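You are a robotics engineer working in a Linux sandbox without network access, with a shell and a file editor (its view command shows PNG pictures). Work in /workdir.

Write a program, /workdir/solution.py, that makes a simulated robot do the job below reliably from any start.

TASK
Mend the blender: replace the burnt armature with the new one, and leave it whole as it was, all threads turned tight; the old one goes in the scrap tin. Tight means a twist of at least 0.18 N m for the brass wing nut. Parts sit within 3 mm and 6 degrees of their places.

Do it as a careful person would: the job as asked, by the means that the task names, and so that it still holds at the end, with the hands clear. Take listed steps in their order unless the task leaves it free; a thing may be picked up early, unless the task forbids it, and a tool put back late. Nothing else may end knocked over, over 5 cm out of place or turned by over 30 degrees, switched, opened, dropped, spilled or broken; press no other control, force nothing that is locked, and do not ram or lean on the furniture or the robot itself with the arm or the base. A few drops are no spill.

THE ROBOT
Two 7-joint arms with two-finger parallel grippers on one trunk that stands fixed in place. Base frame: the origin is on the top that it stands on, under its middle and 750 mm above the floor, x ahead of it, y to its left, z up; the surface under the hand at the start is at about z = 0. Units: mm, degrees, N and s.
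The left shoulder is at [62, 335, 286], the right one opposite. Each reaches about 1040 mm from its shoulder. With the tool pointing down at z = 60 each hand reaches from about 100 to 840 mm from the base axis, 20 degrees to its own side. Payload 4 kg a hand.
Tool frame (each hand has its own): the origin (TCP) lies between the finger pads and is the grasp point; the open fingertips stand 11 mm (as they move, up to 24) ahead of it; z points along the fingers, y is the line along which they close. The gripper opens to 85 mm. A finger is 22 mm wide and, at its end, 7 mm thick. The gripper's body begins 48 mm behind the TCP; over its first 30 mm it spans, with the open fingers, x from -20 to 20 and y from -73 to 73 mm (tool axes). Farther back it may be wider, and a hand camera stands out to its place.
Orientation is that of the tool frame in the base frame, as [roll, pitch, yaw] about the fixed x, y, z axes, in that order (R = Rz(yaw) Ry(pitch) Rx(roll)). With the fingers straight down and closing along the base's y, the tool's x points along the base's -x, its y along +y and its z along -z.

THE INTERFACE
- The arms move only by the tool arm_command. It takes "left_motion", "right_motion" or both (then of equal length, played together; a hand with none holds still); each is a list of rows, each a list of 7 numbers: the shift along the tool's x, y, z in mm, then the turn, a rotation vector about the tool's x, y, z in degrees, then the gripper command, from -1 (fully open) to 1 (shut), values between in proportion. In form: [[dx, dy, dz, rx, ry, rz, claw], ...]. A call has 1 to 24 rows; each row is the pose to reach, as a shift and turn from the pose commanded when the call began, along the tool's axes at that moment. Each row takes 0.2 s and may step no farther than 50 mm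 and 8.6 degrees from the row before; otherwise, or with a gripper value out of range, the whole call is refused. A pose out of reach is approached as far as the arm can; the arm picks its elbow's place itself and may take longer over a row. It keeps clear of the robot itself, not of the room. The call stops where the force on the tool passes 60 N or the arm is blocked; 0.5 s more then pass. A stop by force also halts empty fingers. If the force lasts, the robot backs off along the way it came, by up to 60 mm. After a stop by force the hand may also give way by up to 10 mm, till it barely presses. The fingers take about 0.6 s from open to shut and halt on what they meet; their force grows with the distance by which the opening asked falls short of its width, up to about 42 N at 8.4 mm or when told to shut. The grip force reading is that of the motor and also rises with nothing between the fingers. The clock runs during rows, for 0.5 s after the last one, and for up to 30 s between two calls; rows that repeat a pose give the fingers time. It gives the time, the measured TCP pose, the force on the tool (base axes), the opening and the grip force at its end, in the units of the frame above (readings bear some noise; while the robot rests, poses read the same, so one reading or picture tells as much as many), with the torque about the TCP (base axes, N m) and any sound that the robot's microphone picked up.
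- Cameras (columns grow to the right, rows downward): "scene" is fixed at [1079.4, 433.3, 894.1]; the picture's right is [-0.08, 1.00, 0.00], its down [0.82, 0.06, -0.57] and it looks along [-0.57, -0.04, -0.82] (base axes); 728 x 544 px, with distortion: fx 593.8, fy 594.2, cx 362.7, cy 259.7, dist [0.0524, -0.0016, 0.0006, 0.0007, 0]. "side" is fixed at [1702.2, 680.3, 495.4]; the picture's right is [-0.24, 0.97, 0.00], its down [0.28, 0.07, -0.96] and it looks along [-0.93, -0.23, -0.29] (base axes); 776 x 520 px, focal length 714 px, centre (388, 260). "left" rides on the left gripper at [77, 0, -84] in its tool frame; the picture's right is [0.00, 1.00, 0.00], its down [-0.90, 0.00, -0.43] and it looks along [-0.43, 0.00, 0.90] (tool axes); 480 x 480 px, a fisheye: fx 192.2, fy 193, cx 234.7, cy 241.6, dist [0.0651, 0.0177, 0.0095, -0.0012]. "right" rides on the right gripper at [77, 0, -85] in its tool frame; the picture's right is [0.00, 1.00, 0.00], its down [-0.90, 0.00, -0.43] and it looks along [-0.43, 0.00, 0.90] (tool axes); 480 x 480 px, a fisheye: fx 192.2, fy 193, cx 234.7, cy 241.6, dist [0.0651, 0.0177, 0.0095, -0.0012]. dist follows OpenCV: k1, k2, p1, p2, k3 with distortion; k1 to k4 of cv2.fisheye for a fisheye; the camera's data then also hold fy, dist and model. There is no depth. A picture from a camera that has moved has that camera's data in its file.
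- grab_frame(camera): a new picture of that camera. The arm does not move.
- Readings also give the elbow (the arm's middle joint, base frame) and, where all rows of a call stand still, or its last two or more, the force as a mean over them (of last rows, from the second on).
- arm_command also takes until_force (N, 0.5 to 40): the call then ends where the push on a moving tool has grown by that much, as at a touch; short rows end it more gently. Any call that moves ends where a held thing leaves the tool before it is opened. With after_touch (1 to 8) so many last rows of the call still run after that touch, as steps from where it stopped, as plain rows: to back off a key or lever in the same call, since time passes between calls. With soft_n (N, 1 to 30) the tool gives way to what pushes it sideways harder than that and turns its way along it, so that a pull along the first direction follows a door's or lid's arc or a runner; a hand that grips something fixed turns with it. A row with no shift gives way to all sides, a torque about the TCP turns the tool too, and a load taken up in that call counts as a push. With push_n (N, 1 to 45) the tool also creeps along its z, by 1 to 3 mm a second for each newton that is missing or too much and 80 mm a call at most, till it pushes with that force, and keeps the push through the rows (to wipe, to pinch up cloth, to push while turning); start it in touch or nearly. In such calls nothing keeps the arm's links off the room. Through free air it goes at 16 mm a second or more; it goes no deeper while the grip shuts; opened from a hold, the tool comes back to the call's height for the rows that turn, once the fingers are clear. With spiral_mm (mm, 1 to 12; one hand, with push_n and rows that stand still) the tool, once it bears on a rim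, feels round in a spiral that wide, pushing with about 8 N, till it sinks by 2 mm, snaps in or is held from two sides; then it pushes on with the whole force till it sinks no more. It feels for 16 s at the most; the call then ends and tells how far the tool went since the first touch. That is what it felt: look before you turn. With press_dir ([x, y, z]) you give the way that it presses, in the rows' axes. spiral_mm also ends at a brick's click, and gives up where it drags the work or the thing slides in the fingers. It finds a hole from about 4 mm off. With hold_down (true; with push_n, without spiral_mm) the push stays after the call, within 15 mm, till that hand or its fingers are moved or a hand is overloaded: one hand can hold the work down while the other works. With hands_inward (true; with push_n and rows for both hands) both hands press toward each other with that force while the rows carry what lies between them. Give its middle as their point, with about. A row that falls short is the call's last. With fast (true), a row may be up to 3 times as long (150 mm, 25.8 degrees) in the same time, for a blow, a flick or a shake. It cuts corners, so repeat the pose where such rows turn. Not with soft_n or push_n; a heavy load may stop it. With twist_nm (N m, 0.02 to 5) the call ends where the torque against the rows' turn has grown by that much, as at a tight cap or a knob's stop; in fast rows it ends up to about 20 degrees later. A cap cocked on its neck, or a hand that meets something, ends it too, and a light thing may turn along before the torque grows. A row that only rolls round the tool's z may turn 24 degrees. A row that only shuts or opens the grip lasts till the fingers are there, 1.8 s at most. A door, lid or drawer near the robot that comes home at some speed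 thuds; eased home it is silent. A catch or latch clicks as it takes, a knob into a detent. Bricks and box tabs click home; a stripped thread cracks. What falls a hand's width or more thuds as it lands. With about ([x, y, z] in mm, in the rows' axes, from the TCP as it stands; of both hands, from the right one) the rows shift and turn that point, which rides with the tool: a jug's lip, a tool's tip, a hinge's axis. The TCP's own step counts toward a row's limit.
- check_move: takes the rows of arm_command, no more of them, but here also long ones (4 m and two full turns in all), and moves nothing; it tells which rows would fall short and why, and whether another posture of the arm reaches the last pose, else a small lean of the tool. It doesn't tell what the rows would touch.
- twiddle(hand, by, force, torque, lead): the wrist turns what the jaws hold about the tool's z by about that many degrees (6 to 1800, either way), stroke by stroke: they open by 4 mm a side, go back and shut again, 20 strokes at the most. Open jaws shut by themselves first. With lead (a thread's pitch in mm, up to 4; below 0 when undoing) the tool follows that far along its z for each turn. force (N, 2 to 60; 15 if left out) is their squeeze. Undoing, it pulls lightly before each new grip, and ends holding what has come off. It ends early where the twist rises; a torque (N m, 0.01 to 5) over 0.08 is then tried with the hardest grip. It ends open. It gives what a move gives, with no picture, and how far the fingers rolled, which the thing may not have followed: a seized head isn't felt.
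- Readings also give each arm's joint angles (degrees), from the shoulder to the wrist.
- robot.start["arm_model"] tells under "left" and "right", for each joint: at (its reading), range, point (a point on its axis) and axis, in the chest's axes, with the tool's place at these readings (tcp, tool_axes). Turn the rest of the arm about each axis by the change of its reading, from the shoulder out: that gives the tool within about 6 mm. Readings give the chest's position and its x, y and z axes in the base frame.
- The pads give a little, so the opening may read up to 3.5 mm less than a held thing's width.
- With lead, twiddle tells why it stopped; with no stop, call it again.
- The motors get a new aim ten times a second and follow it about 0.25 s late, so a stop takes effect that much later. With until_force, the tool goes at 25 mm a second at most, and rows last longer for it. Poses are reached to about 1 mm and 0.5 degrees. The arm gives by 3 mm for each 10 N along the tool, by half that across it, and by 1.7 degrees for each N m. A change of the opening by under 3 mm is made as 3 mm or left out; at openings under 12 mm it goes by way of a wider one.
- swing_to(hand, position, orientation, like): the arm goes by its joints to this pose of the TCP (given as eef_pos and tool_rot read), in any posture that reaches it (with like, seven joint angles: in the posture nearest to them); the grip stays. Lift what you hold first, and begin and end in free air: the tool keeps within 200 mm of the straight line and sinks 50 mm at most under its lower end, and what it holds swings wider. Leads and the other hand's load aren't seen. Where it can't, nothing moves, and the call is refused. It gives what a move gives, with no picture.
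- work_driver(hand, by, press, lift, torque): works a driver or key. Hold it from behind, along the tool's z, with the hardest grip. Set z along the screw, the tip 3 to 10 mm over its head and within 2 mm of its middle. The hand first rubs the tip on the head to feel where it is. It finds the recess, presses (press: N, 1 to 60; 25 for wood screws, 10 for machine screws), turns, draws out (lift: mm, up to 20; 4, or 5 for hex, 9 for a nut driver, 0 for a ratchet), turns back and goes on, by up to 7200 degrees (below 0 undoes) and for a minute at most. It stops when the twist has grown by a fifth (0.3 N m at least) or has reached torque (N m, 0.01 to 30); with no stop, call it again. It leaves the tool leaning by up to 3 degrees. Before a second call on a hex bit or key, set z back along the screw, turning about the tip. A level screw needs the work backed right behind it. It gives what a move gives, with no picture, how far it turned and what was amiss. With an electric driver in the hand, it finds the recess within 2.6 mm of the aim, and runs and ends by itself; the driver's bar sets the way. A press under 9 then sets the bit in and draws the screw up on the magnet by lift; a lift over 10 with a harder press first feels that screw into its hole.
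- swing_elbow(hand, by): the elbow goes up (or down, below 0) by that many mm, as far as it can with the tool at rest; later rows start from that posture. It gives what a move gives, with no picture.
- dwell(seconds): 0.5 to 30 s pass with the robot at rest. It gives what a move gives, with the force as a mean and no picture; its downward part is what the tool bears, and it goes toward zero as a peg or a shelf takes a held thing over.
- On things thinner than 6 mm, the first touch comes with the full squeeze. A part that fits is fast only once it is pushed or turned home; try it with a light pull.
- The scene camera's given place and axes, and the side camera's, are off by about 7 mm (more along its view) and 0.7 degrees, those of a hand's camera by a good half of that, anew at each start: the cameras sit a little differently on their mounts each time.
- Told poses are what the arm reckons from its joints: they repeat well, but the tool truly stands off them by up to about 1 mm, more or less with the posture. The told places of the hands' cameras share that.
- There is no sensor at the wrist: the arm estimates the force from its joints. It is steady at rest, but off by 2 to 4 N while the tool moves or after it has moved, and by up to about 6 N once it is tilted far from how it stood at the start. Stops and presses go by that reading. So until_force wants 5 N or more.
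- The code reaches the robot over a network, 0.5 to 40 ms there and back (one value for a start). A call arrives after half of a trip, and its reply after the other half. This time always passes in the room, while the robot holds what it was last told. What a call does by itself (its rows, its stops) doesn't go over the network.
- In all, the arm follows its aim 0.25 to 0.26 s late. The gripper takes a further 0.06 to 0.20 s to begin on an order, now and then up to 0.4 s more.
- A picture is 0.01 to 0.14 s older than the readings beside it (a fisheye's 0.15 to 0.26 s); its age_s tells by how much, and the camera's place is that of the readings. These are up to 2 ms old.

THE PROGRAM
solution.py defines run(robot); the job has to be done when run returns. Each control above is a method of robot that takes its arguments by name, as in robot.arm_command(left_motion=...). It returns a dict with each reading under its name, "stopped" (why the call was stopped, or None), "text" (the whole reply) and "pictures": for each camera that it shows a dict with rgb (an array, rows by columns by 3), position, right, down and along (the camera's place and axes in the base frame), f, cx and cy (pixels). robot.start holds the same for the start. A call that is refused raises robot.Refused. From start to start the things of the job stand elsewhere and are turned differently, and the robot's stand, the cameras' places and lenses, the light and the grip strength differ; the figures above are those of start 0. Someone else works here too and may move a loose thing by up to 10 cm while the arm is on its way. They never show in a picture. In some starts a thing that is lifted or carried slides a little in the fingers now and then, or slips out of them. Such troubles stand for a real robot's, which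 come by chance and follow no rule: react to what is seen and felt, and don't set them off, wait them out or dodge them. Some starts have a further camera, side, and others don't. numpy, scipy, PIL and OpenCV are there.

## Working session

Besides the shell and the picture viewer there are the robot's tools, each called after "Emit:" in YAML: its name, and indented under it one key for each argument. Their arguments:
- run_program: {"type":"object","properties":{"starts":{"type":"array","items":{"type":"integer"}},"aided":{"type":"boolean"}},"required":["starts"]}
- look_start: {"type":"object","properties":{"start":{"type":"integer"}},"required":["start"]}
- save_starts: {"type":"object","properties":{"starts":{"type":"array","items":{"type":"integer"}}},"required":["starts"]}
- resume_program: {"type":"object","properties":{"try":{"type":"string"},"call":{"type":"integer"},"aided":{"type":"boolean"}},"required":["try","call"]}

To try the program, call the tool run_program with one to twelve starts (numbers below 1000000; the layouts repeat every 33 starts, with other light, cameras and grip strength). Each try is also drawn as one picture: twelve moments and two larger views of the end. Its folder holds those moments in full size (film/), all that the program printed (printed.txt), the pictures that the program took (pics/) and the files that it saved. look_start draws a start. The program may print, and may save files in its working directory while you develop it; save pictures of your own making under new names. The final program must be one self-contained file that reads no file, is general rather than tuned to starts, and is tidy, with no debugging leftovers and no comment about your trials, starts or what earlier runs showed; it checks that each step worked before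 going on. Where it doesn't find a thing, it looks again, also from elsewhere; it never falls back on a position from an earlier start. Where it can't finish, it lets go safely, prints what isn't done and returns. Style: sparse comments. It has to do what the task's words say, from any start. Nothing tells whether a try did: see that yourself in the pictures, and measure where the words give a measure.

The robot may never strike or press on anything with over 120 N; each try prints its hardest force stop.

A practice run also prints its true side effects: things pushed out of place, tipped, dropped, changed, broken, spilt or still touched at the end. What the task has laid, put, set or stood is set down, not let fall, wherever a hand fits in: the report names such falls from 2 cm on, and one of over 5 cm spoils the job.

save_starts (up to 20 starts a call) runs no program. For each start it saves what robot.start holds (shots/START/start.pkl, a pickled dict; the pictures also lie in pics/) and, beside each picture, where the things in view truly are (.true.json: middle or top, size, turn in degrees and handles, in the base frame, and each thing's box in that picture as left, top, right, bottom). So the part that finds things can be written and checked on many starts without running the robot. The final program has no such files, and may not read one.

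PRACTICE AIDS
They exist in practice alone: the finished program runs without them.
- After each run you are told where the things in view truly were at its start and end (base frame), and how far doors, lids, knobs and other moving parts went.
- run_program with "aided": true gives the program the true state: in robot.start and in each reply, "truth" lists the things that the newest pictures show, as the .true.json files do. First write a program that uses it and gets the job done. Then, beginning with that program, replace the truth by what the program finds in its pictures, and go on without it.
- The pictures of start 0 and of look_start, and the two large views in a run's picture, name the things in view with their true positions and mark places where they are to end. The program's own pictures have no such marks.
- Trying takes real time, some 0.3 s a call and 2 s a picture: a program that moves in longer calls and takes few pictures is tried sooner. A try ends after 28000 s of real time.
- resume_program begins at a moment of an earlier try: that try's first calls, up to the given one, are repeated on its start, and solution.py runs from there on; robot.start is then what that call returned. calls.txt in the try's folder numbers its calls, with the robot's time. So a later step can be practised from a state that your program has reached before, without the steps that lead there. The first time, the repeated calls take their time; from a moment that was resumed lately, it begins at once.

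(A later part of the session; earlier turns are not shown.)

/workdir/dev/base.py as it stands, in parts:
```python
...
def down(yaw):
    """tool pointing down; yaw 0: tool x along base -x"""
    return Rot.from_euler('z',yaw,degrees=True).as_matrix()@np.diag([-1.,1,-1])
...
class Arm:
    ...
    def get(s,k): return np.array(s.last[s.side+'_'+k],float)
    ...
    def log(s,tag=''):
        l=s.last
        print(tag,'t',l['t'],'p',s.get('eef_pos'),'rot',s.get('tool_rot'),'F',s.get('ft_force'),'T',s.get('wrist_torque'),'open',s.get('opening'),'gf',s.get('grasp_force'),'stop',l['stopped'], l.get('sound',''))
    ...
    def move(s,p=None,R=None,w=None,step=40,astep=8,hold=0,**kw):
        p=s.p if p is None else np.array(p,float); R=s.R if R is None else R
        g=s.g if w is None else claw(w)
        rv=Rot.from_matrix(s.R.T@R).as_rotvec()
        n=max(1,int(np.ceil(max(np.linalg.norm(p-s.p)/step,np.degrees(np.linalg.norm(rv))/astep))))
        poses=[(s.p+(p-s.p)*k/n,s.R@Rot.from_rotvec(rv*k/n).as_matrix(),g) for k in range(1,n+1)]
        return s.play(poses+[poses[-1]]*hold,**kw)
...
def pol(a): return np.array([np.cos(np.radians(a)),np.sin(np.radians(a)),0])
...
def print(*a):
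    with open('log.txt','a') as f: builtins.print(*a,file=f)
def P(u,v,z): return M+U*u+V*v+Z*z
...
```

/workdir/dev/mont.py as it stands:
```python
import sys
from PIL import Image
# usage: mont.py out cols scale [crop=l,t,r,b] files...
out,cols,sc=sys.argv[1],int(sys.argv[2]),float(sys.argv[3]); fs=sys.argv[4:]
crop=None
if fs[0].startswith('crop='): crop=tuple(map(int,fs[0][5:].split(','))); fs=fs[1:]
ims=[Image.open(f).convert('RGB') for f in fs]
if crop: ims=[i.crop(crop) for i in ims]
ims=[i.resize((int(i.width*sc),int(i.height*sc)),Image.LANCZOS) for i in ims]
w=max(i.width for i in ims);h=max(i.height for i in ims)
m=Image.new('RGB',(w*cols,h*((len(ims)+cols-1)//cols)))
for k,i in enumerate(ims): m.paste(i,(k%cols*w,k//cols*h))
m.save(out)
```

View /workdir/pics/a.png

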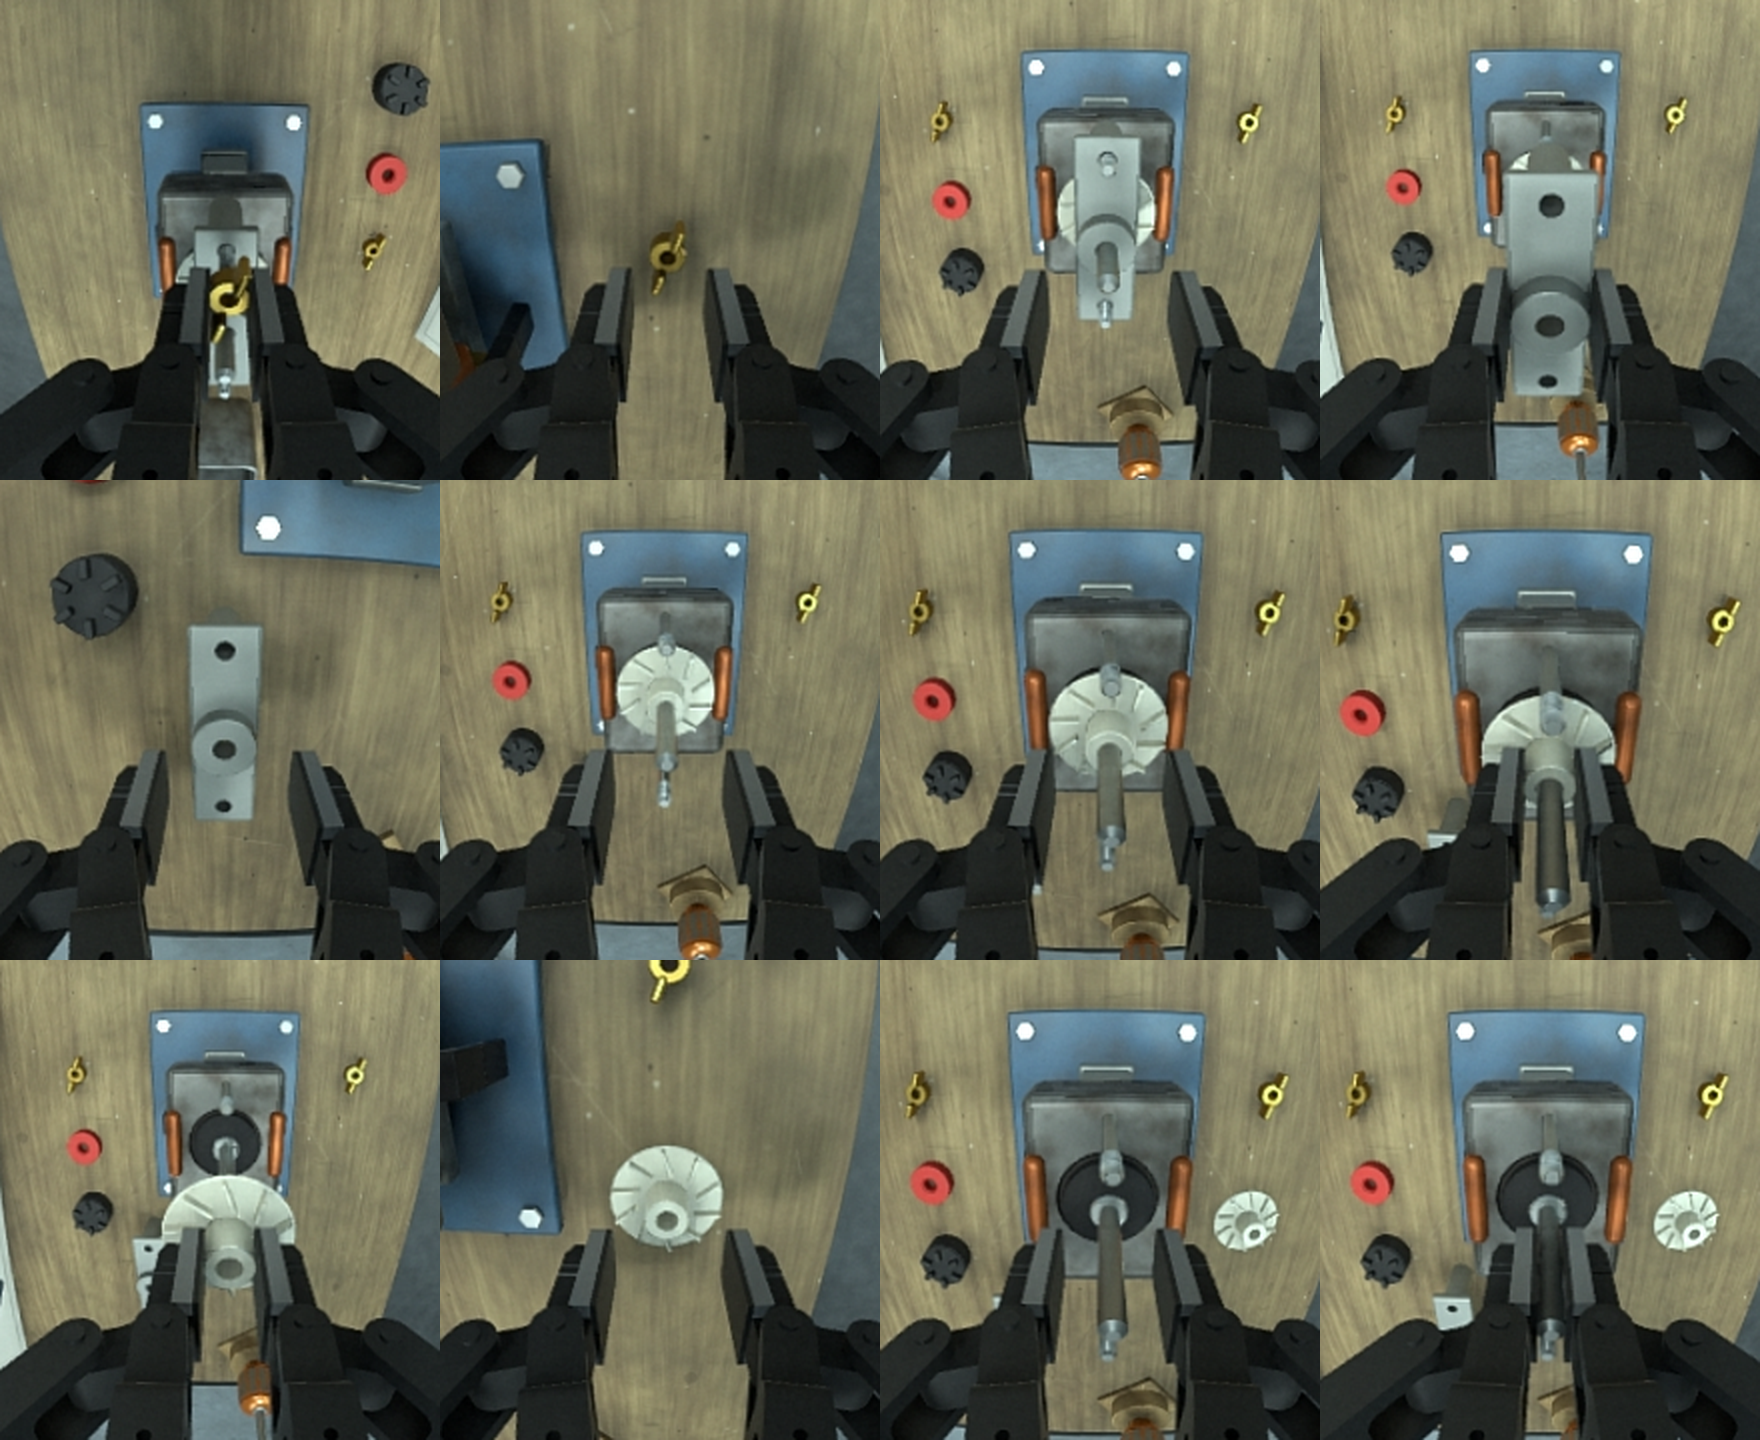

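View /workdir/pics/b.png

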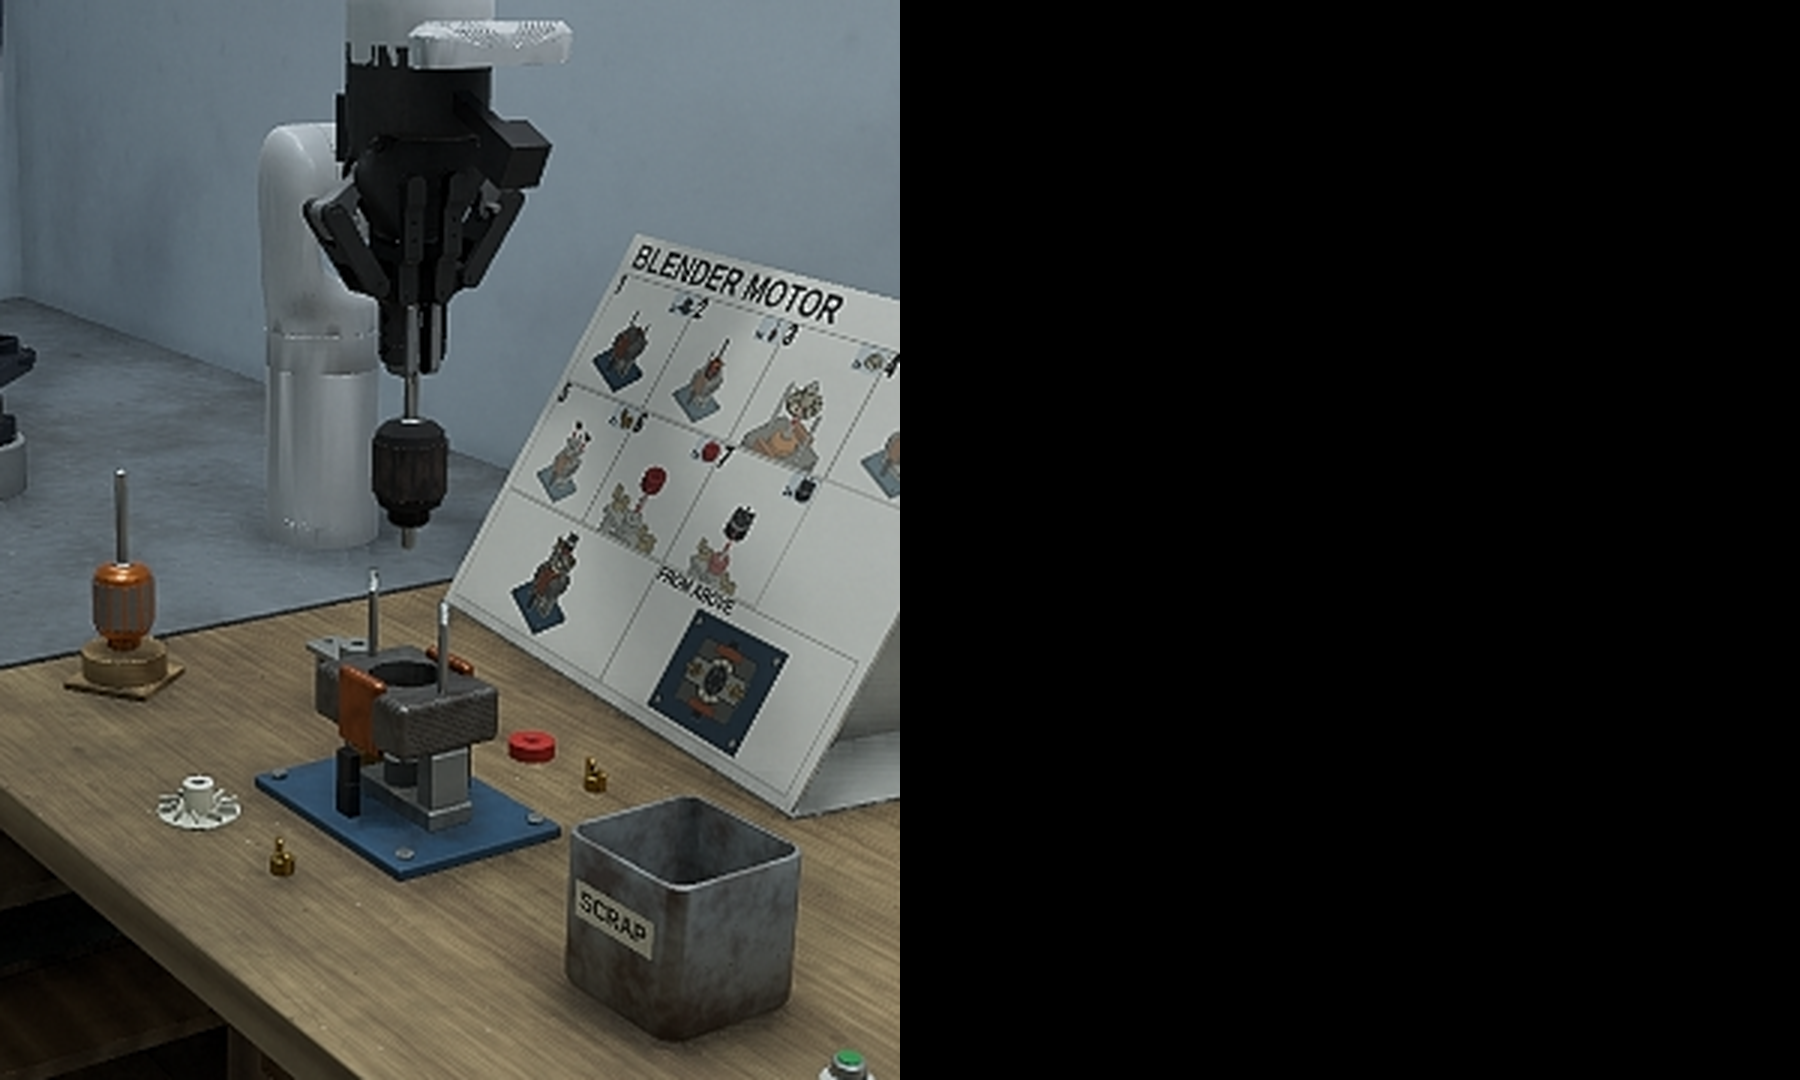

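```bash
cd /workdir; cat >> dev/base.py <<'EOF'
def _swing(s,p,R,like=None):
    s.last=s.r.swing_to(hand=s.side,position=[float(x) for x in p],orientation=[float(x) for x in Rot.from_matrix(R).as_euler('xyz',degrees=True)],like=[float(x) for x in (s.get('joint angles') if like is None else like)])
    s.p=np.array(p,float); s.R=R
    print('swing',s.last['t'],s.get('eef_pos')-p,s.get('joint angles'),s.get('elbow'))
Arm.swing=_swing
def true(a,name,k=0):
    a.shot()
    return [t for t in a.lastshot['truth'] if name in t['name']][k]
EOF
cat > dev/e2.py <<'EOF'
def run(robot):
    a=Arm(robot); a.R=down(-135)
    print(a.get('joint angles'),a.get('elbow'))
    T=np.array([771,657,4.])
    R=Rot.from_rotvec(np.cross(Z,pol(180))*22,degrees=True).as_matrix()@down(-135)
    ax=-R[:,2]
    a.move(T+ax*123+Z*160-U*60,R,step=20,astep=4,hold=1); a.log('over'); print(a.p, a.get('joint angles'))
    a.move(T+ax*123+Z*95-pol(180)*10,R,step=20,hold=1); a.log('over'); print(a.p, a.get('joint angles')); a.tr('burnt')
    a.move(T+ax*123+Z*8-pol(180)*4,step=8,hold=1); a.log('in'); a.tr('burnt','tin')
    a.move(a.p-Z*12,step=1,until_force=7); a.log('touch'); a.tr('burnt','tin')
    a.grip(16); a.tr('burnt','tin');a.grip(30); a.tr('burnt','tin')
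    a.move(a.p+ax*60,step=10); a.log('out'); a.tr('burnt','tin'); a.shot('scene')
    a.move(P(0,0,280),down(-135))
    a.swing(P(0,0,280),down(-135))
    a.move(P(-77,0,185),hold=1); a.shot()
    a.move(P(0,0,185),hold=1); a.shot()
    N=np.array([430,277,0.])
    a.move(N+Z*230,hold=1); a.shot()
    a.move(N+Z*175,hold=1); a.shot()
    a.move(N+Z*133,step=8,hold=1); a.shot(); a.grip(0); a.log('grip'); a.tr('new','block')
    a.move(N+Z*160,step=3,hold=2); a.log('lift'); a.tr('new','block')
    a.move(N+Z*280,step=20)
    a.move(P(0,0,280),step=20,hold=2); a.log('over'); a.tr('new')
    a.move(P(0,0,215),step=10,hold=2); a.log('over'); a.tr('new')
    a.move(P(0,0,140),step=4,until_force=10); a.log('in'); a.tr('new')
    a.grip(30); a.move(P(0,0,215),step=15); a.tr('new')
    a.swing(P(0,0,215),down(-135))
    for name,w,zg,zs in [('fan',36,33.5,96),('bracket',44,55,84)]:
        c=np.array(true(a,name)['centre'])*[1,1,0]
        a.move(c+Z*215,w=w); a.move(c+Z*(zg+30)); a.move(c+Z*zg,step=8,hold=1); a.grip(0); a.log('grip')
        a.move(c+Z*225,step=20); a.move(P(0,0,225),step=20,hold=1); a.tr(name)
        a.move(P(0,0,zg+zs-4),step=4,until_force=8); a.log('in'); a.tr(name,'new')
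        a.grip(w); a.move(P(0,0,215),step=15); a.tr(name,'new')
        a.swing(P(0,0,215),down(-135))
EOF
cat dev/base.py dev/e2.py > solution.py
```

```text
(no output)
```

Emit:
resume_program:
  try: "008_start0"
  call: 358
  aided: true

```text
start 0: the program ran to its end; ended at 587 s after 69 calls; force stops 2, the hardest at 60 N; side effects: none; picture: runs/009_start0/film.png
truly, at the start (base frame, mm): new armature middle [430.0, 277.0, 78.0], turned 80.0 degrees; cream cooling fan middle [595.0, 494.0, 106.0], turned 45.0 degrees; top bracket middle [595.0, 494.0, 108.0], turned 45.0 degrees; red water slinger middle [595.0, 494.0, 138.0], turned 45.0 degrees; black jar coupler middle [595.0, 494.0, 155.0], turned 45.0 degrees; brass wing nut middle [571.0, 470.0, 132.0], turned 45.0 degrees; brass wing nut middle [619.0, 518.0, 132.0], turned 45.0 degrees; burnt armature middle [595.0, 494.0, 90.0], turned 45.0 degrees; mixer tray top [771.0, 657.0, 4.0], turned 45.0 degrees; blender leaflet middle [331.0, 659.0, 133.0], turned 37.0 degrees; blender motor frame middle [595.0, 494.0, 69.0], turned 45.0 degrees; wooden armature block middle [430.0, 277.0, 12.0], turned 80.0 degrees
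truly, at the end (base frame, mm): new armature middle [595.0, 494.0, 90.0], turned 80.0 degrees; cream cooling fan middle [608.0, 413.0, 12.0], turned 18.0 degrees; top bracket middle [595.0, 494.0, 108.0], turned 45.0 degrees; red water slinger middle [493.0, 554.0, 5.0], turned 45.0 degrees; black jar coupler middle [450.0, 512.0, 12.0], turned 45.0 degrees; brass wing nut middle [687.0, 444.0, 8.0], turned 24.0 degrees; brass wing nut middle [535.0, 597.0, 8.0], turned 24.0 degrees; burnt armature middle [754.0, 659.0, 52.0], turned 53.0 degrees; mixer tray top [771.0, 657.0, 4.0], turned 45.0 degrees; blender motor frame middle [595.0, 494.0, 69.0], turned 45.0 degrees; scrap tin middle [771.0, 657.0, 40.0], turned 45.0 degrees; blender leaflet middle [331.0, 659.0, 133.0], turned 37.0 degrees; wooden armature block middle [429.0, 276.0, 12.0], turned 80.0 degrees; brown bottle fuse middle [860.0, 774.0, 25.0], turned 45.0 degrees; green bottle fuse middle [902.0, 731.0, 25.0], turned 45.0 degrees; grey bottle fuse middle [945.0, 689.0, 25.0], turned 45.0 degrees
```

```bash
cd /workdir; D=$(ls -d runs/* | tail -1); cat $D/log.txt | cut -c1-170; tail -3 $D/calls.txt; ls $D/pics/*.png | wc -l
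```

```text
[-37.   42.8 -46.   59.8  29.6  87.9 -46.6] [281.  506.  597.9]
over 508.2 p [681.9 615.6 277.6] yaw 47.2 F [ 0.1  1.2 -2.9] Tz -0.04 w 8.0 
[682.5  614.57 278.04] [-49.   47.6 -49.3  57.   30.6  66.4 -34.8]
over 510.0 p [733.7 657.  213. ] yaw 47.1 F [-0.3  0.1 -3.7] Tz -0.02 w 8.0 
[734.92 657.   213.04] [-44.2  59.2 -47.6  43.4  34.3  67.3 -30.2]
     [('armature', [754.0, 658.0, 163.0], 47.0, 22, [89.0, 237.0])]
in 512.9 p [727.  657.8 125.9] yaw 47.1 F [ 1.   0.  -3.9] Tz 0.08 w 8.0 
     [('armature', [747.0, 658.0, 76.0], 47.0, 22, [2.0, 149.0]), ('tin', [771.0, 657.0, 40.0], 45.0, 0, [0.0, 80.0])]
touch 516.3 p [727.5 658.1 117.7] yaw 47.2 F [ 0.4 -0.3 -1. ] Tz -0.05 w 8.0 ["stopped in row 12 (left hand): the force on the tool changed by as much as was asked; the c
     [('armature', [748.0, 659.0, 68.0], 47.0, 22, [-6.0, 142.0]), ('tin', [771.0, 657.0, 40.0], 45.0, 0, [0.0, 80.0])]
     [('armature', [742.0, 656.0, 65.0], 46.0, 28, [-8.0, 139.0]), ('tin', [771.0, 657.0, 40.0], 45.0, 0, [0.0, 80.0])]
     [('armature', [754.0, 659.0, 52.0], 53.0, 47, [-15.0, 120.0]), ('tin', [771.0, 657.0, 40.0], 45.0, 0, [0.0, 80.0])]
out 520.7 p [705.3 657.6 173.3] yaw 47.2 F [-0.4  1.1 -1.6] Tz -0.28 w 30.4 
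     [('armature', [754.0, 659.0, 52.0], 53.0, 47, [-15.0, 120.0]), ('tin', [771.0, 657.0, 40.0], 45.0, 0, [0.0, 80.0])]
swing 523.3 [ 0.4 -0.7  0.4] [-35.6  42.  -42.4  59.2  27.   87.7 -44.9] [283.2 498.  601. ]
grip 532.4 p [430.1 277.4 132.7] yaw 45.1 F [0.7 0.4 0.6] Tz 0.09 w 8.0 
     [('armature', [430.0, 277.0, 78.0], 80.0, 0, [10.0, 146.0]), ('block', [430.0, 277.0, 12.0], 80.0, 0, [0.0, 24.0])]
lift 535.2 p [430.3 276.9 160.1] yaw 45.1 F [ 0.6 -1.1 -3.8] Tz -0.16 w 8.0 
     [('armature', [430.0, 277.0, 105.0], 80.0, 0, [37.0, 174.0]), ('block', [429.0, 276.0, 12.0], 80.0, 0, [0.0, 24.0])]
over 540.7 p [594.9 493.8 279.5] yaw 45.1 F [ 1.2  1.  -4.1] Tz 0.03 w 8.0 
     [('armature', [595.0, 493.0, 225.0], 80.0, 0, [157.0, 293.0])]
over 543.1 p [595.1 494.  215.3] yaw 45.1 F [ 0.4 -0.3 -3.8] Tz 0.16 w 8.0 
     [('armature', [595.0, 494.0, 161.0], 80.0, 0, [92.0, 229.0])]
in 547.4 p [595.7 494.1 144.6] yaw 45.1 F [-1.1 -0.6  4.8] Tz 0.14 w 8.0 
     [('armature', [595.0, 494.0, 90.0], 80.0, 0, [22.0, 158.0])]
     [('armature', [595.0, 494.0, 90.0], 80.0, 0, [22.0, 158.0])]
swing 551.4 [ 0.  -0.1 -0.2] [-35.4  43.3 -37.7  68.2  25.7  76.5 -45.5] [289.1 501.1 595. ]
grip 556.8 p [612.2 413.1  59.8] yaw 45.3 F [ 0.2 -0.7  0.8] Tz -0.07 w 7.6 ['stops so far: 2, the hardest at 60 N', 'stopped in row 1 (left hand): the force on the tool 
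     [('fan', [608.0, 413.0, 12.0], 18.0, 139, [-15.0, 40.0])]
in 564.2 p [595.8 494.5 182.2] yaw 45.2 F [ 0.9 -0.2  2.2] Tz 0.04 w 0.0 ['stops so far: 2, the hardest at 60 N', "stopped in row 14 (left hand): the force on the tool ch
     [('armature', [595.0, 494.0, 90.0], 80.0, 0, [22.0, 158.0]), ('fan', [608.0, 413.0, 12.0], 18.0, 139, [-15.0, 40.0])]
     [('armature', [595.0, 494.0, 90.0], 80.0, 0, [22.0, 158.0]), ('fan', [608.0, 413.0, 12.0], 18.0, 139, [-15.0, 40.0])]
swing 567.4 [0.6 0.1 0.3] [-32.9  42.  -31.7  68.   21.1  75.7 -42.3] [291.1 487.2 601. ]
grip 573.4 p [453.2 438.3  55.1] yaw 45.1 F [ 0.  -1.8  1.9] Tz 0.0 w 26.0 ['stops so far: 2, the hardest at 60 N']
     [('bracket', [595.0, 494.0, 195.0], 45.0, 0, [170.0, 219.0])]
in 583.6 p [595.3 494.4 138.8] yaw 45.1 F [ 0.2 -0.8  2.7] Tz 0.02 w 26.0 ['stops so far: 2, the hardest at 60 N', "stopped in row 23 (left hand): the force on the tool c
     [('armature', [595.0, 494.0, 90.0], 80.0, 0, [22.0, 158.0]), ('bracket', [595.0, 494.0, 108.0], 45.0, 0, [84.0, 133.0])]
     [('armature', [595.0, 494.0, 90.0], 80.0, 0, [22.0, 158.0]), ('bracket', [595.0, 494.0, 108.0], 45.0, 0, [84.0, 133.0])]
swing 587.4 [-0.2 -0.6  0. ] [-31.8  41.4 -29.3  68.3  19.5  75.1 -41.4] [291.1 480.9 603.9]
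425 586.5 s arm_command
426 586.5 s grab_frame
427 587.4 s swing_to
26
```

```bash
cd /workdir; P=runs/009_start0/pics; ls $P | grep png | tr '\n' ' '; python3 dev/mont.py pics/a.png 5 0.8 crop=40,40,440,400 $(ls $P/*left.png | sed -n '1p;6,8p;14,19p'); ls $P | head -5; grep -n "stopped in row 1 " runs/009_start0/log.txt
```

```text
413_left.png 415_left.png 417_left.png 419_left.png 421_left.png 423_left.png 424_scene.png 428_left.png 430_left.png 432_left.png 434_left.png 436_left.png 438_left.png 440_left.png 443_left.png 445_left.png 447_left.png 451_left.png 453_left.png 460_left.png 462_left.png 465_left.png 467_left.png 475_left.png 477_left.png 480_left.png 413_left.json
413_left.png
415_left.json
415_left.png
417_left.json
28:grip 556.8 p [612.2 413.1  59.8] yaw 45.3 F [ 0.2 -0.7  0.8] Tz -0.07 w 7.6 ['stops so far: 2, the hardest at 60 N', 'stopped in row 1 (left hand): the force on the tool passed its limit at 60 N (the readings are from after the stop); the commanded pose is now the mea']
```

View /workdir/pics/a.png

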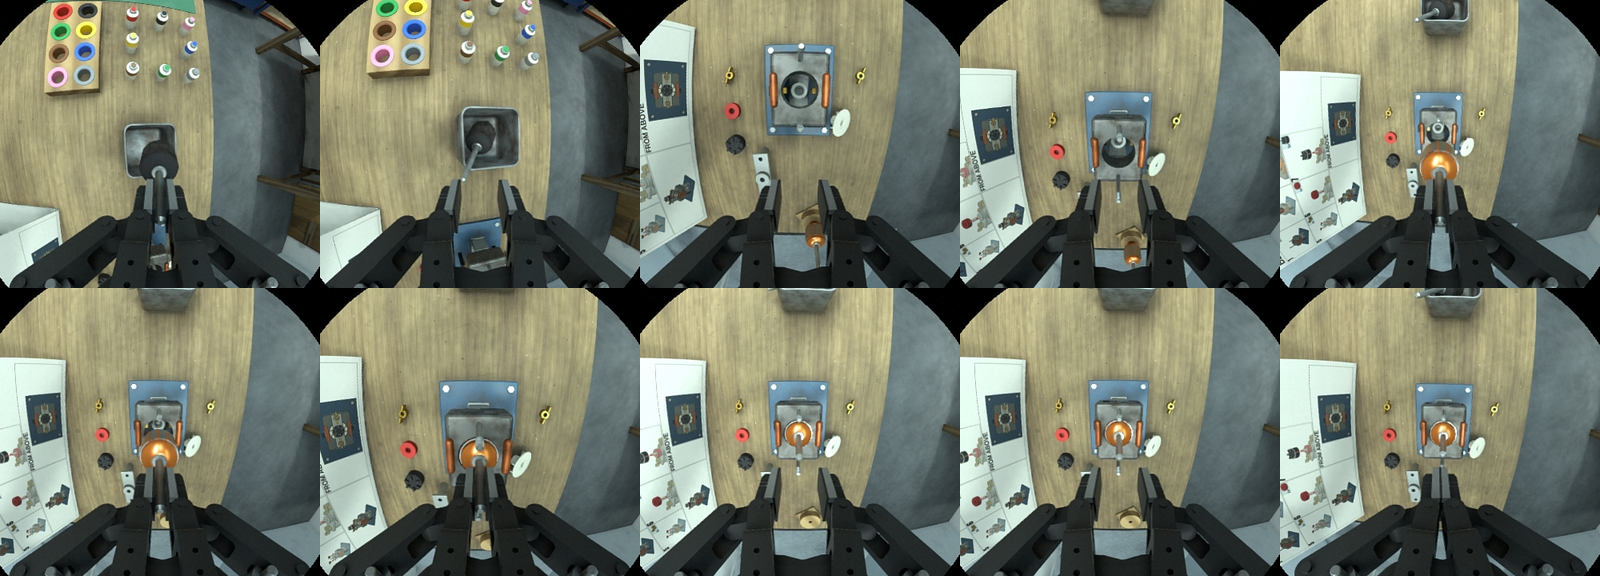

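```bash
cd /workdir; ls runs/009_start0/film runs/008_start0/film; python3 dev/mont.py pics/a.png 3 1.5 crop=260,200,600,450 runs/008_start0/pics/411_scene.png runs/009_start0/film/00* runs/009_start0/pics/424_scene.png; diff <(head -358 runs/008_start0/calls.txt) <(head -358 runs/009_start0/calls.txt) | head; sed -n 330,362p runs/009_start0/calls.txt | tr '\n' ';'; echo; sed -n 330,362p runs/008_start0/calls.txt | tr '\n' ';'
```

```text
runs/008_start0/film:
00_72s.png
01_88s.png
02_106s.png
03_135s.png
04_161s.png
05_192s.png
06_226s.png
07_265s.png
08_314s.png
09_391s.png
10_460s.png
11_505s.png

runs/009_start0/film:
00_247s.png
01_275s.png
02_292s.png
03_325s.png
04_342s.png
05_380s.png
06_401s.png
07_446s.png
08_469s.png
09_521s.png
10_549s.png
11_587s.png
296,358c296,358
< 296 427.8 s arm_command
< 297 428.7 s arm_command
< 298 430.8 s arm_command
< 299 430.8 s grab_frame
< 300 432.1 s arm_command
< 301 433.2 s arm_command
< 302 434.2 s arm_command
< 303 434.2 s grab_frame
< 304 436.1 s arm_command
330 466.3 s arm_command;331 467.8 s arm_command;332 469.3 s arm_command;333 470.9 s arm_command;334 472.4 s arm_command;335 473.9 s arm_command;336 476.4 s arm_command;337 476.5 s grab_frame;338 477.9 s arm_command;339 480.0 s arm_command;340 482.5 s arm_command;341 483.6 s arm_command;342 485.0 s arm_command;343 485.0 s grab_frame;344 487.1 s arm_command;345 489.0 s arm_command;346 490.6 s arm_command;347 490.7 s grab_frame;348 492.4 s arm_command;349 492.4 s grab_frame;350 493.6 s arm_command;351 493.6 s grab_frame;352 495.1 s arm_command;353 496.7 s arm_command;354 498.2 s arm_command;355 499.7 s arm_command;356 501.2 s arm_command;357 502.8 s arm_command;358 505.9 s arm_command;359 508.2 s arm_command;360 510.0 s arm_command;361 510.0 s grab_frame;362 512.9 s arm_command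;
330 467.0 s arm_command;331 468.5 s arm_command;332 470.1 s arm_command;333 471.6 s arm_command;334 473.1 s arm_command;335 474.6 s arm_command;336 477.2 s arm_command;337 477.2 s grab_frame;338 478.7 s arm_command;339 481.0 s arm_command;340 483.6 s arm_command;341 484.5 s arm_command;342 485.9 s arm_command;343 485.9 s grab_frame;344 487.4 s arm_command;345 488.5 s arm_command;346 489.4 s arm_command;347 489.5 s grab_frame;348 491.2 s arm_command;349 491.2 s grab_frame;350 492.4 s arm_command;351 492.4 s grab_frame;352 493.9 s arm_command;353 495.4 s arm_command;354 497.0 s arm_command;355 498.5 s arm_command;356 500.0 s arm_command;357 501.6 s arm_command;358 504.7 s arm_command;359 504.7 s grab_frame;360 504.7 s grab_frame;361 504.8 s grab_frame;
```

View /workdir/pics/a.png

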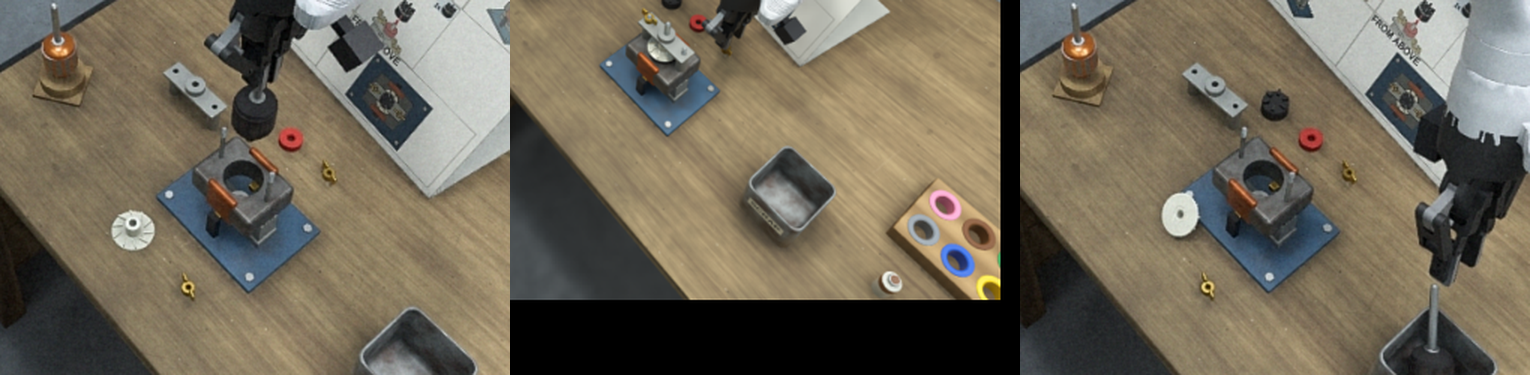

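```bash
cd /workdir; cat > dev/e2.py <<'EOF'
def run(robot):
    a=Arm(robot); a.R=down(-135); a.p=P(0,0,215)
    t=true(a,'nut'); c=np.array(t['centre'])*[1,1,0]; y=(t['yaw']-22+225)%180-225
    a.move(c+Z*215,down(y),w=24); a.move(c+Z*55); a.move(c+Z*25.5,step=8,hold=1); a.grip(0); a.log('grip'); a.tr('nut')
    a.move(c+Z*215,step=20); a.move(P(34,0,215),down(-45),step=20,hold=1); a.move(P(34,0,175),down(22.5),hold=1); a.tr('nut')
    a.move(P(34,0,150),step=2,until_force=7); a.log('in'); a.tr('nut')
    z=a.p[2]
    a.move(P(34,0,z-1.5),hold=1); a.log('press')
    for k in range(18):
        y0=a.get('tool_rot')[2]
        a.turn(-180,dz=-.5,step=8,twist_nm=0.25); a.log('turn'); 
        if k<3 or k>10 or a.last['stopped']: a.tr('nut')
        if a.last['stopped']: 
            print(a.last['stopped']); break
        z=a.get('eef_pos')[2]
        if k<3:
            a.move(P(34,0,z+3),step=2,hold=2); a.log('pull'); a.move(P(34,0,z-1),hold=1)
        a.grip(22); a.move(P(34,0,z+18),step=9); a.turn(180,step=22.5); a.move(P(34,0,z),step=6,hold=1); a.grip(0)
        if k<3: a.move(P(34,0,z-1.5))
    a.move(hold=3); a.log('rest')
    for k in range(30):
        a.turn(-3,step=1); a.log('tighten')
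        if k%5==4: a.tr('nut')
EOF
cat dev/base.py dev/e2.py > solution.py
```

```text
(no output)
```

Emit:
resume_program:
  try: "009_start0"
  call: 427
  aided: true

```text
start 0: the program ran to its end; ended at 646 s after 52 calls; force stops 2, the hardest at 60 N; side effects: mixer nut is still touched; picture: runs/010_start0/film.png
truly, at the start (base frame, mm): new armature middle [430.0, 277.0, 78.0], turned 80.0 degrees; cream cooling fan middle [595.0, 494.0, 106.0], turned 45.0 degrees; top bracket middle [595.0, 494.0, 108.0], turned 45.0 degrees; red water slinger middle [595.0, 494.0, 138.0], turned 45.0 degrees; black jar coupler middle [595.0, 494.0, 155.0], turned 45.0 degrees; brass wing nut middle [571.0, 470.0, 132.0], turned 45.0 degrees; brass wing nut middle [619.0, 518.0, 132.0], turned 45.0 degrees; burnt armature middle [595.0, 494.0, 90.0], turned 45.0 degrees; mixer tray top [771.0, 657.0, 4.0], turned 45.0 degrees; blender leaflet middle [331.0, 659.0, 133.0], turned 37.0 degrees; blender motor frame middle [595.0, 494.0, 69.0], turned 45.0 degrees; wooden armature block middle [430.0, 277.0, 12.0], turned 80.0 degrees
truly, at the end (base frame, mm): new armature middle [595.0, 494.0, 90.0], turned 80.0 degrees; cream cooling fan middle [608.0, 413.0, 12.0], turned 18.0 degrees; top bracket middle [595.0, 494.0, 108.0], turned 45.0 degrees; red water slinger middle [493.0, 554.0, 5.0], turned 45.0 degrees; black jar coupler middle [450.0, 512.0, 12.0], turned 45.0 degrees; brass wing nut middle [619.0, 518.0, 137.0], turned 66.0 degrees; brass wing nut middle [535.0, 597.0, 8.0], turned 24.0 degrees; burnt armature middle [754.0, 659.0, 52.0], turned 53.0 degrees; mixer tray top [771.0, 657.0, 4.0], turned 45.0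 degrees; blender motor frame middle [595.0, 494.0, 69.0], turned 45.0 degrees; scrap tin middle [771.0, 657.0, 40.0], turned 45.0 degrees; blender leaflet middle [331.0, 659.0, 133.0], turned 37.0 degrees; wooden armature block middle [429.0, 276.0, 12.0], turned 80.0 degrees; brown bottle fuse middle [860.0, 774.0, 25.0], turned 45.0 degrees; green bottle fuse middle [902.0, 731.0, 25.0], turned 45.0 degrees; grey bottle fuse middle [945.0, 689.0, 25.0], turned 45.0 degrees
```

```bash
cd /workdir; D=$(ls -d runs/* | tail -1); cat $D/log.txt | sed "s/'stops so far: 2, the hardest at 60 N'//; s/, ('nut', .535.0.*//" | cut -c1-190; tail -1 $D/calls.txt
```

```text
grip 593.3 p [686.9 443.9  26.1] yaw 1.9 F [-0.2  1.6  1.6] Tz 0.04 w 12.4 []
     [('nut', [687.0, 444.0, 8.0], 24.0, 0, [0.0, 16.0])
     [('nut', [619.0, 518.0, 156.0], -136.0, 0, [149.0, 164.0])
in 606.0 p [619.1 518.2 155.7] yaw -157.7 F [1.  0.8 0.5] Tz -0.06 w 12.4 [, "stopped in row 13 (left hand): the force on the tool changed by as much as was asked; the commanded pose now lie
     [('nut', [619.0, 518.0, 138.0], -136.0, 0, [130.0, 145.0])
press 606.9 p [619.1 518.2 155.7] yaw -157.7 F [0.1 0.3 3.9] Tz -0.05 w 12.4 []
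turn 610.9 p [619.2 518.1 155.6] yaw 134.8 F [0.2 0.2 1.4] Tz 0.2 w 12.4 [, 'stopped in row 10 (left hand): the torque grew by the amount asked; the commanded pose is now the measured one']
     [('nut', [619.0, 518.0, 137.0], 156.0, 0, [130.0, 145.0])
stopped in row 10 (left hand): the torque grew by the amount asked; the commanded pose is now the measured one
rest 612.3 p [619.2 518.1 155.6] yaw 134.8 F [0.2 0.4 0.9] Tz 0.22 w 12.4 []
tighten 613.4 p [619.2 518.1 155.6] yaw 131.8 F [0.  0.3 1.1] Tz 0.21 w 12.4 []
tighten 614.5 p [619.2 518.1 155.6] yaw 129.1 F [ 0.3 -0.3  1.2] Tz 0.25 w 12.4 []
tighten 615.7 p [619.2 518.1 155.5] yaw 125.9 F [-0.2  0.6  2.4] Tz 0.31 w 12.4 []
tighten 616.8 p [619.2 518.  155.5] yaw 122.8 F [ 1.4 -0.3  1.8] Tz 0.27 w 12.4 []
tighten 617.9 p [619.2 518.  155.5] yaw 119.7 F [ 1.1 -1.   2.6] Tz 0.19 w 12.4 []
     [('nut', [619.0, 518.0, 137.0], 141.0, 0, [130.0, 145.0])
tighten 619.1 p [619.2 518.  155.5] yaw 116.7 F [0.6 0.  2.6] Tz 0.13 w 12.4 []
tighten 620.2 p [619.2 518.  155.5] yaw 113.8 F [0.9 0.8 1.8] Tz 0.15 w 12.8 []
tighten 621.3 p [619.2 518.  155.5] yaw 111.0 F [1.5 0.6 0.9] Tz 0.09 w 12.8 []
tighten 622.5 p [619.2 518.  155.5] yaw 107.8 F [0.9 0.2 1.3] Tz 0.13 w 12.8 []
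tighten 623.6 p [619.2 518.  155.5] yaw 105.0 F [1.7 0.2 0.4] Tz 0.03 w 12.8 []
     [('nut', [619.0, 518.0, 137.0], 127.0, 0, [130.0, 145.0])
tighten 624.8 p [619.2 518.  155.5] yaw 101.9 F [0.9 0.6 1.2] Tz 0.13 w 12.8 []
tighten 625.9 p [619.1 518.  155.5] yaw 98.8 F [0.3 0.7 1.2] Tz 0.07 w 12.8 []
tighten 627.0 p [619.1 518.  155.5] yaw 95.9 F [1.  0.1 2.9] Tz 0.22 w 12.8 []
tighten 628.1 p [619.1 518.  155.5] yaw 93.1 F [1.7 0.  2.6] Tz 0.18 w 12.8 []
tighten 629.3 p [619.1 518.  155.4] yaw 89.8 F [ 1.5 -0.6  1.6] Tz 0.14 w 12.8 []
     [('nut', [619.0, 518.0, 137.0], 111.0, 0, [130.0, 145.0])
tighten 630.4 p [619.1 518.  155.4] yaw 86.9 F [2. 0. 2.] Tz 0.31 w 12.8 []
tighten 631.6 p [619.1 518.  155.4] yaw 84.0 F [0.4 0.2 1.8] Tz 0.38 w 12.8 []
tighten 632.7 p [619.1 518.  155.4] yaw 80.9 F [ 0.8 -1.   1.3] Tz 0.31 w 12.8 []
tighten 633.8 p [619.1 518.  155.4] yaw 77.7 F [ 0.5 -0.5  0.7] Tz 0.28 w 12.8 []
tighten 634.9 p [619.1 518.  155.4] yaw 75.1 F [ 0.8 -0.1  0.7] Tz 0.33 w 12.8 []
     [('nut', [619.0, 518.0, 137.0], 97.0, 0, [130.0, 145.0])
tighten 636.1 p [619.1 518.  155.4] yaw 72.1 F [-0.3 -0.5  1.2] Tz 0.36 w 12.8 []
tighten 637.2 p [619.1 518.  155.4] yaw 69.1 F [-0.2  0.7  1.1] Tz 0.26 w 12.8 []
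tighten 638.4 p [619.1 518.  155.4] yaw 65.9 F [0.  0.9 1.6] Tz 0.16 w 12.8 []
tighten 639.5 p [619.1 518.  155.4] yaw 62.9 F [0.6 0.  1.1] Tz 0.18 w 12.8 []
tighten 640.6 p [619.1 518.  155.4] yaw 60.0 F [0.8 0.1 1.3] Tz 0.14 w 12.8 []
     [('nut', [619.0, 518.0, 137.0], 81.0, 0, [129.0, 145.0])
tighten 641.8 p [619.  518.  155.3] yaw 57.0 F [ 1.5 -0.8  1.3] Tz 0.16 w 12.8 []
tighten 642.9 p [619.  518.  155.3] yaw 53.8 F [ 1.  -0.4  2.1] Tz 0.19 w 12.8 []
tighten 644.1 p [619.  518.  155.3] yaw 51.2 F [0.7 0.3 2.2] Tz 0.24 w 12.8 []
tighten 645.2 p [619.  518.  155.3] yaw 47.7 F [1.1 1.  0.8] Tz 0.17 w 12.8 []
tighten 646.3 p [619.  518.1 155.3] yaw 45.0 F [1.3 0.3 1.2] Tz 0.13 w 12.8 []
     [('nut', [619.0, 518.0, 137.0], 66.0, 0, [129.0, 145.0])
479 646.4 s grab_frame
```

```bash
cd /workdir; cat > dev/e2.py <<'EOF'
def run(robot):
    a=Arm(robot); a.R=down(-135); a.p=P(34,0,155.6)
    z=155.3
    a.move(P(34,0,z+3),step=2,hold=2); a.log('pull'); a.move(P(34,0,z-1),hold=1)
    a.turn(-22.5,step=8)
    for k in range(10):
        a.grip(22); a.move(P(34,0,z+18),step=9); a.turn(180,step=22.5); a.move(P(34,0,z),step=6,hold=1); a.grip(0)
        a.turn(-180,dz=-.5,step=15); a.log('turn'); 
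        z=a.get('eef_pos')[2]
    a.tr('nut')
    a.grip(22); a.move(P(34,0,z+18),step=9); a.turn(180,step=22.5); a.move(P(34,0,z-.5),step=6,hold=1); a.grip(0)
    a.tr('nut')
    a.turn(-290,dz=-.5,step=3,twist_nm=0.5); a.log('turn'); a.tr('nut') 
    a.move(hold=3); a.log('rest')
    for k in range(30):
        a.turn(-3,step=1); a.log('tighten')
        if k%3==2: a.tr('nut')
EOF
cat dev/base.py dev/e2.py > solution.py
```

```text
(no output)
```

Emit:
resume_program:
  try: "010_start0"
  call: 478
  aided: true

```text
start 0: the program ran to its end; ended at 814 s after 115 calls; force stops 0; side effects: mixer nut is still touched; picture: runs/011_start0/film.png
truly, at the start (base frame, mm): new armature middle [430.0, 277.0, 78.0], turned 80.0 degrees; cream cooling fan middle [595.0, 494.0, 106.0], turned 45.0 degrees; top bracket middle [595.0, 494.0, 108.0], turned 45.0 degrees; red water slinger middle [595.0, 494.0, 138.0], turned 45.0 degrees; black jar coupler middle [595.0, 494.0, 155.0], turned 45.0 degrees; brass wing nut middle [571.0, 470.0, 132.0], turned 45.0 degrees; brass wing nut middle [619.0, 518.0, 132.0], turned 45.0 degrees; burnt armature middle [595.0, 494.0, 90.0], turned 45.0 degrees; mixer tray top [771.0, 657.0, 4.0], turned 45.0 degrees; blender leaflet middle [331.0, 659.0, 133.0], turned 37.0 degrees; blender motor frame middle [595.0, 494.0, 69.0], turned 45.0 degrees; wooden armature block middle [430.0, 277.0, 12.0], turned 80.0 degrees
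truly, at the end (base frame, mm): new armature middle [595.0, 494.0, 90.0], turned 79.0 degrees; cream cooling fan middle [608.0, 413.0, 12.0], turned 18.0 degrees; top bracket middle [595.0, 494.0, 108.0], turned 45.0 degrees; red water slinger middle [493.0, 554.0, 5.0], turned 45.0 degrees; black jar coupler middle [450.0, 512.0, 12.0], turned 45.0 degrees; brass wing nut middle [619.0, 518.0, 132.0], turned 130.0 degrees; brass wing nut middle [535.0, 597.0, 8.0], turned 24.0 degrees; burnt armature middle [754.0, 659.0, 52.0], turned 53.0 degrees; mixer tray top [771.0, 657.0, 4.0], turned 45.0 degrees; blender motor frame middle [595.0, 494.0, 69.0], turned 45.0 degrees; scrap tin middle [771.0, 657.0, 40.0], turned 45.0 degrees; blender leaflet middle [331.0, 659.0, 133.0], turned 37.0 degrees; wooden armature block middle [429.0, 276.0, 12.0], turned 80.0 degrees; brown bottle fuse middle [860.0, 774.0, 25.0], turned 45.0 degrees; green bottle fuse middle [902.0, 731.0, 25.0], turned 45.0 degrees; grey bottle fuse middle [945.0, 689.0, 25.0], turned 45.0 degrees
```

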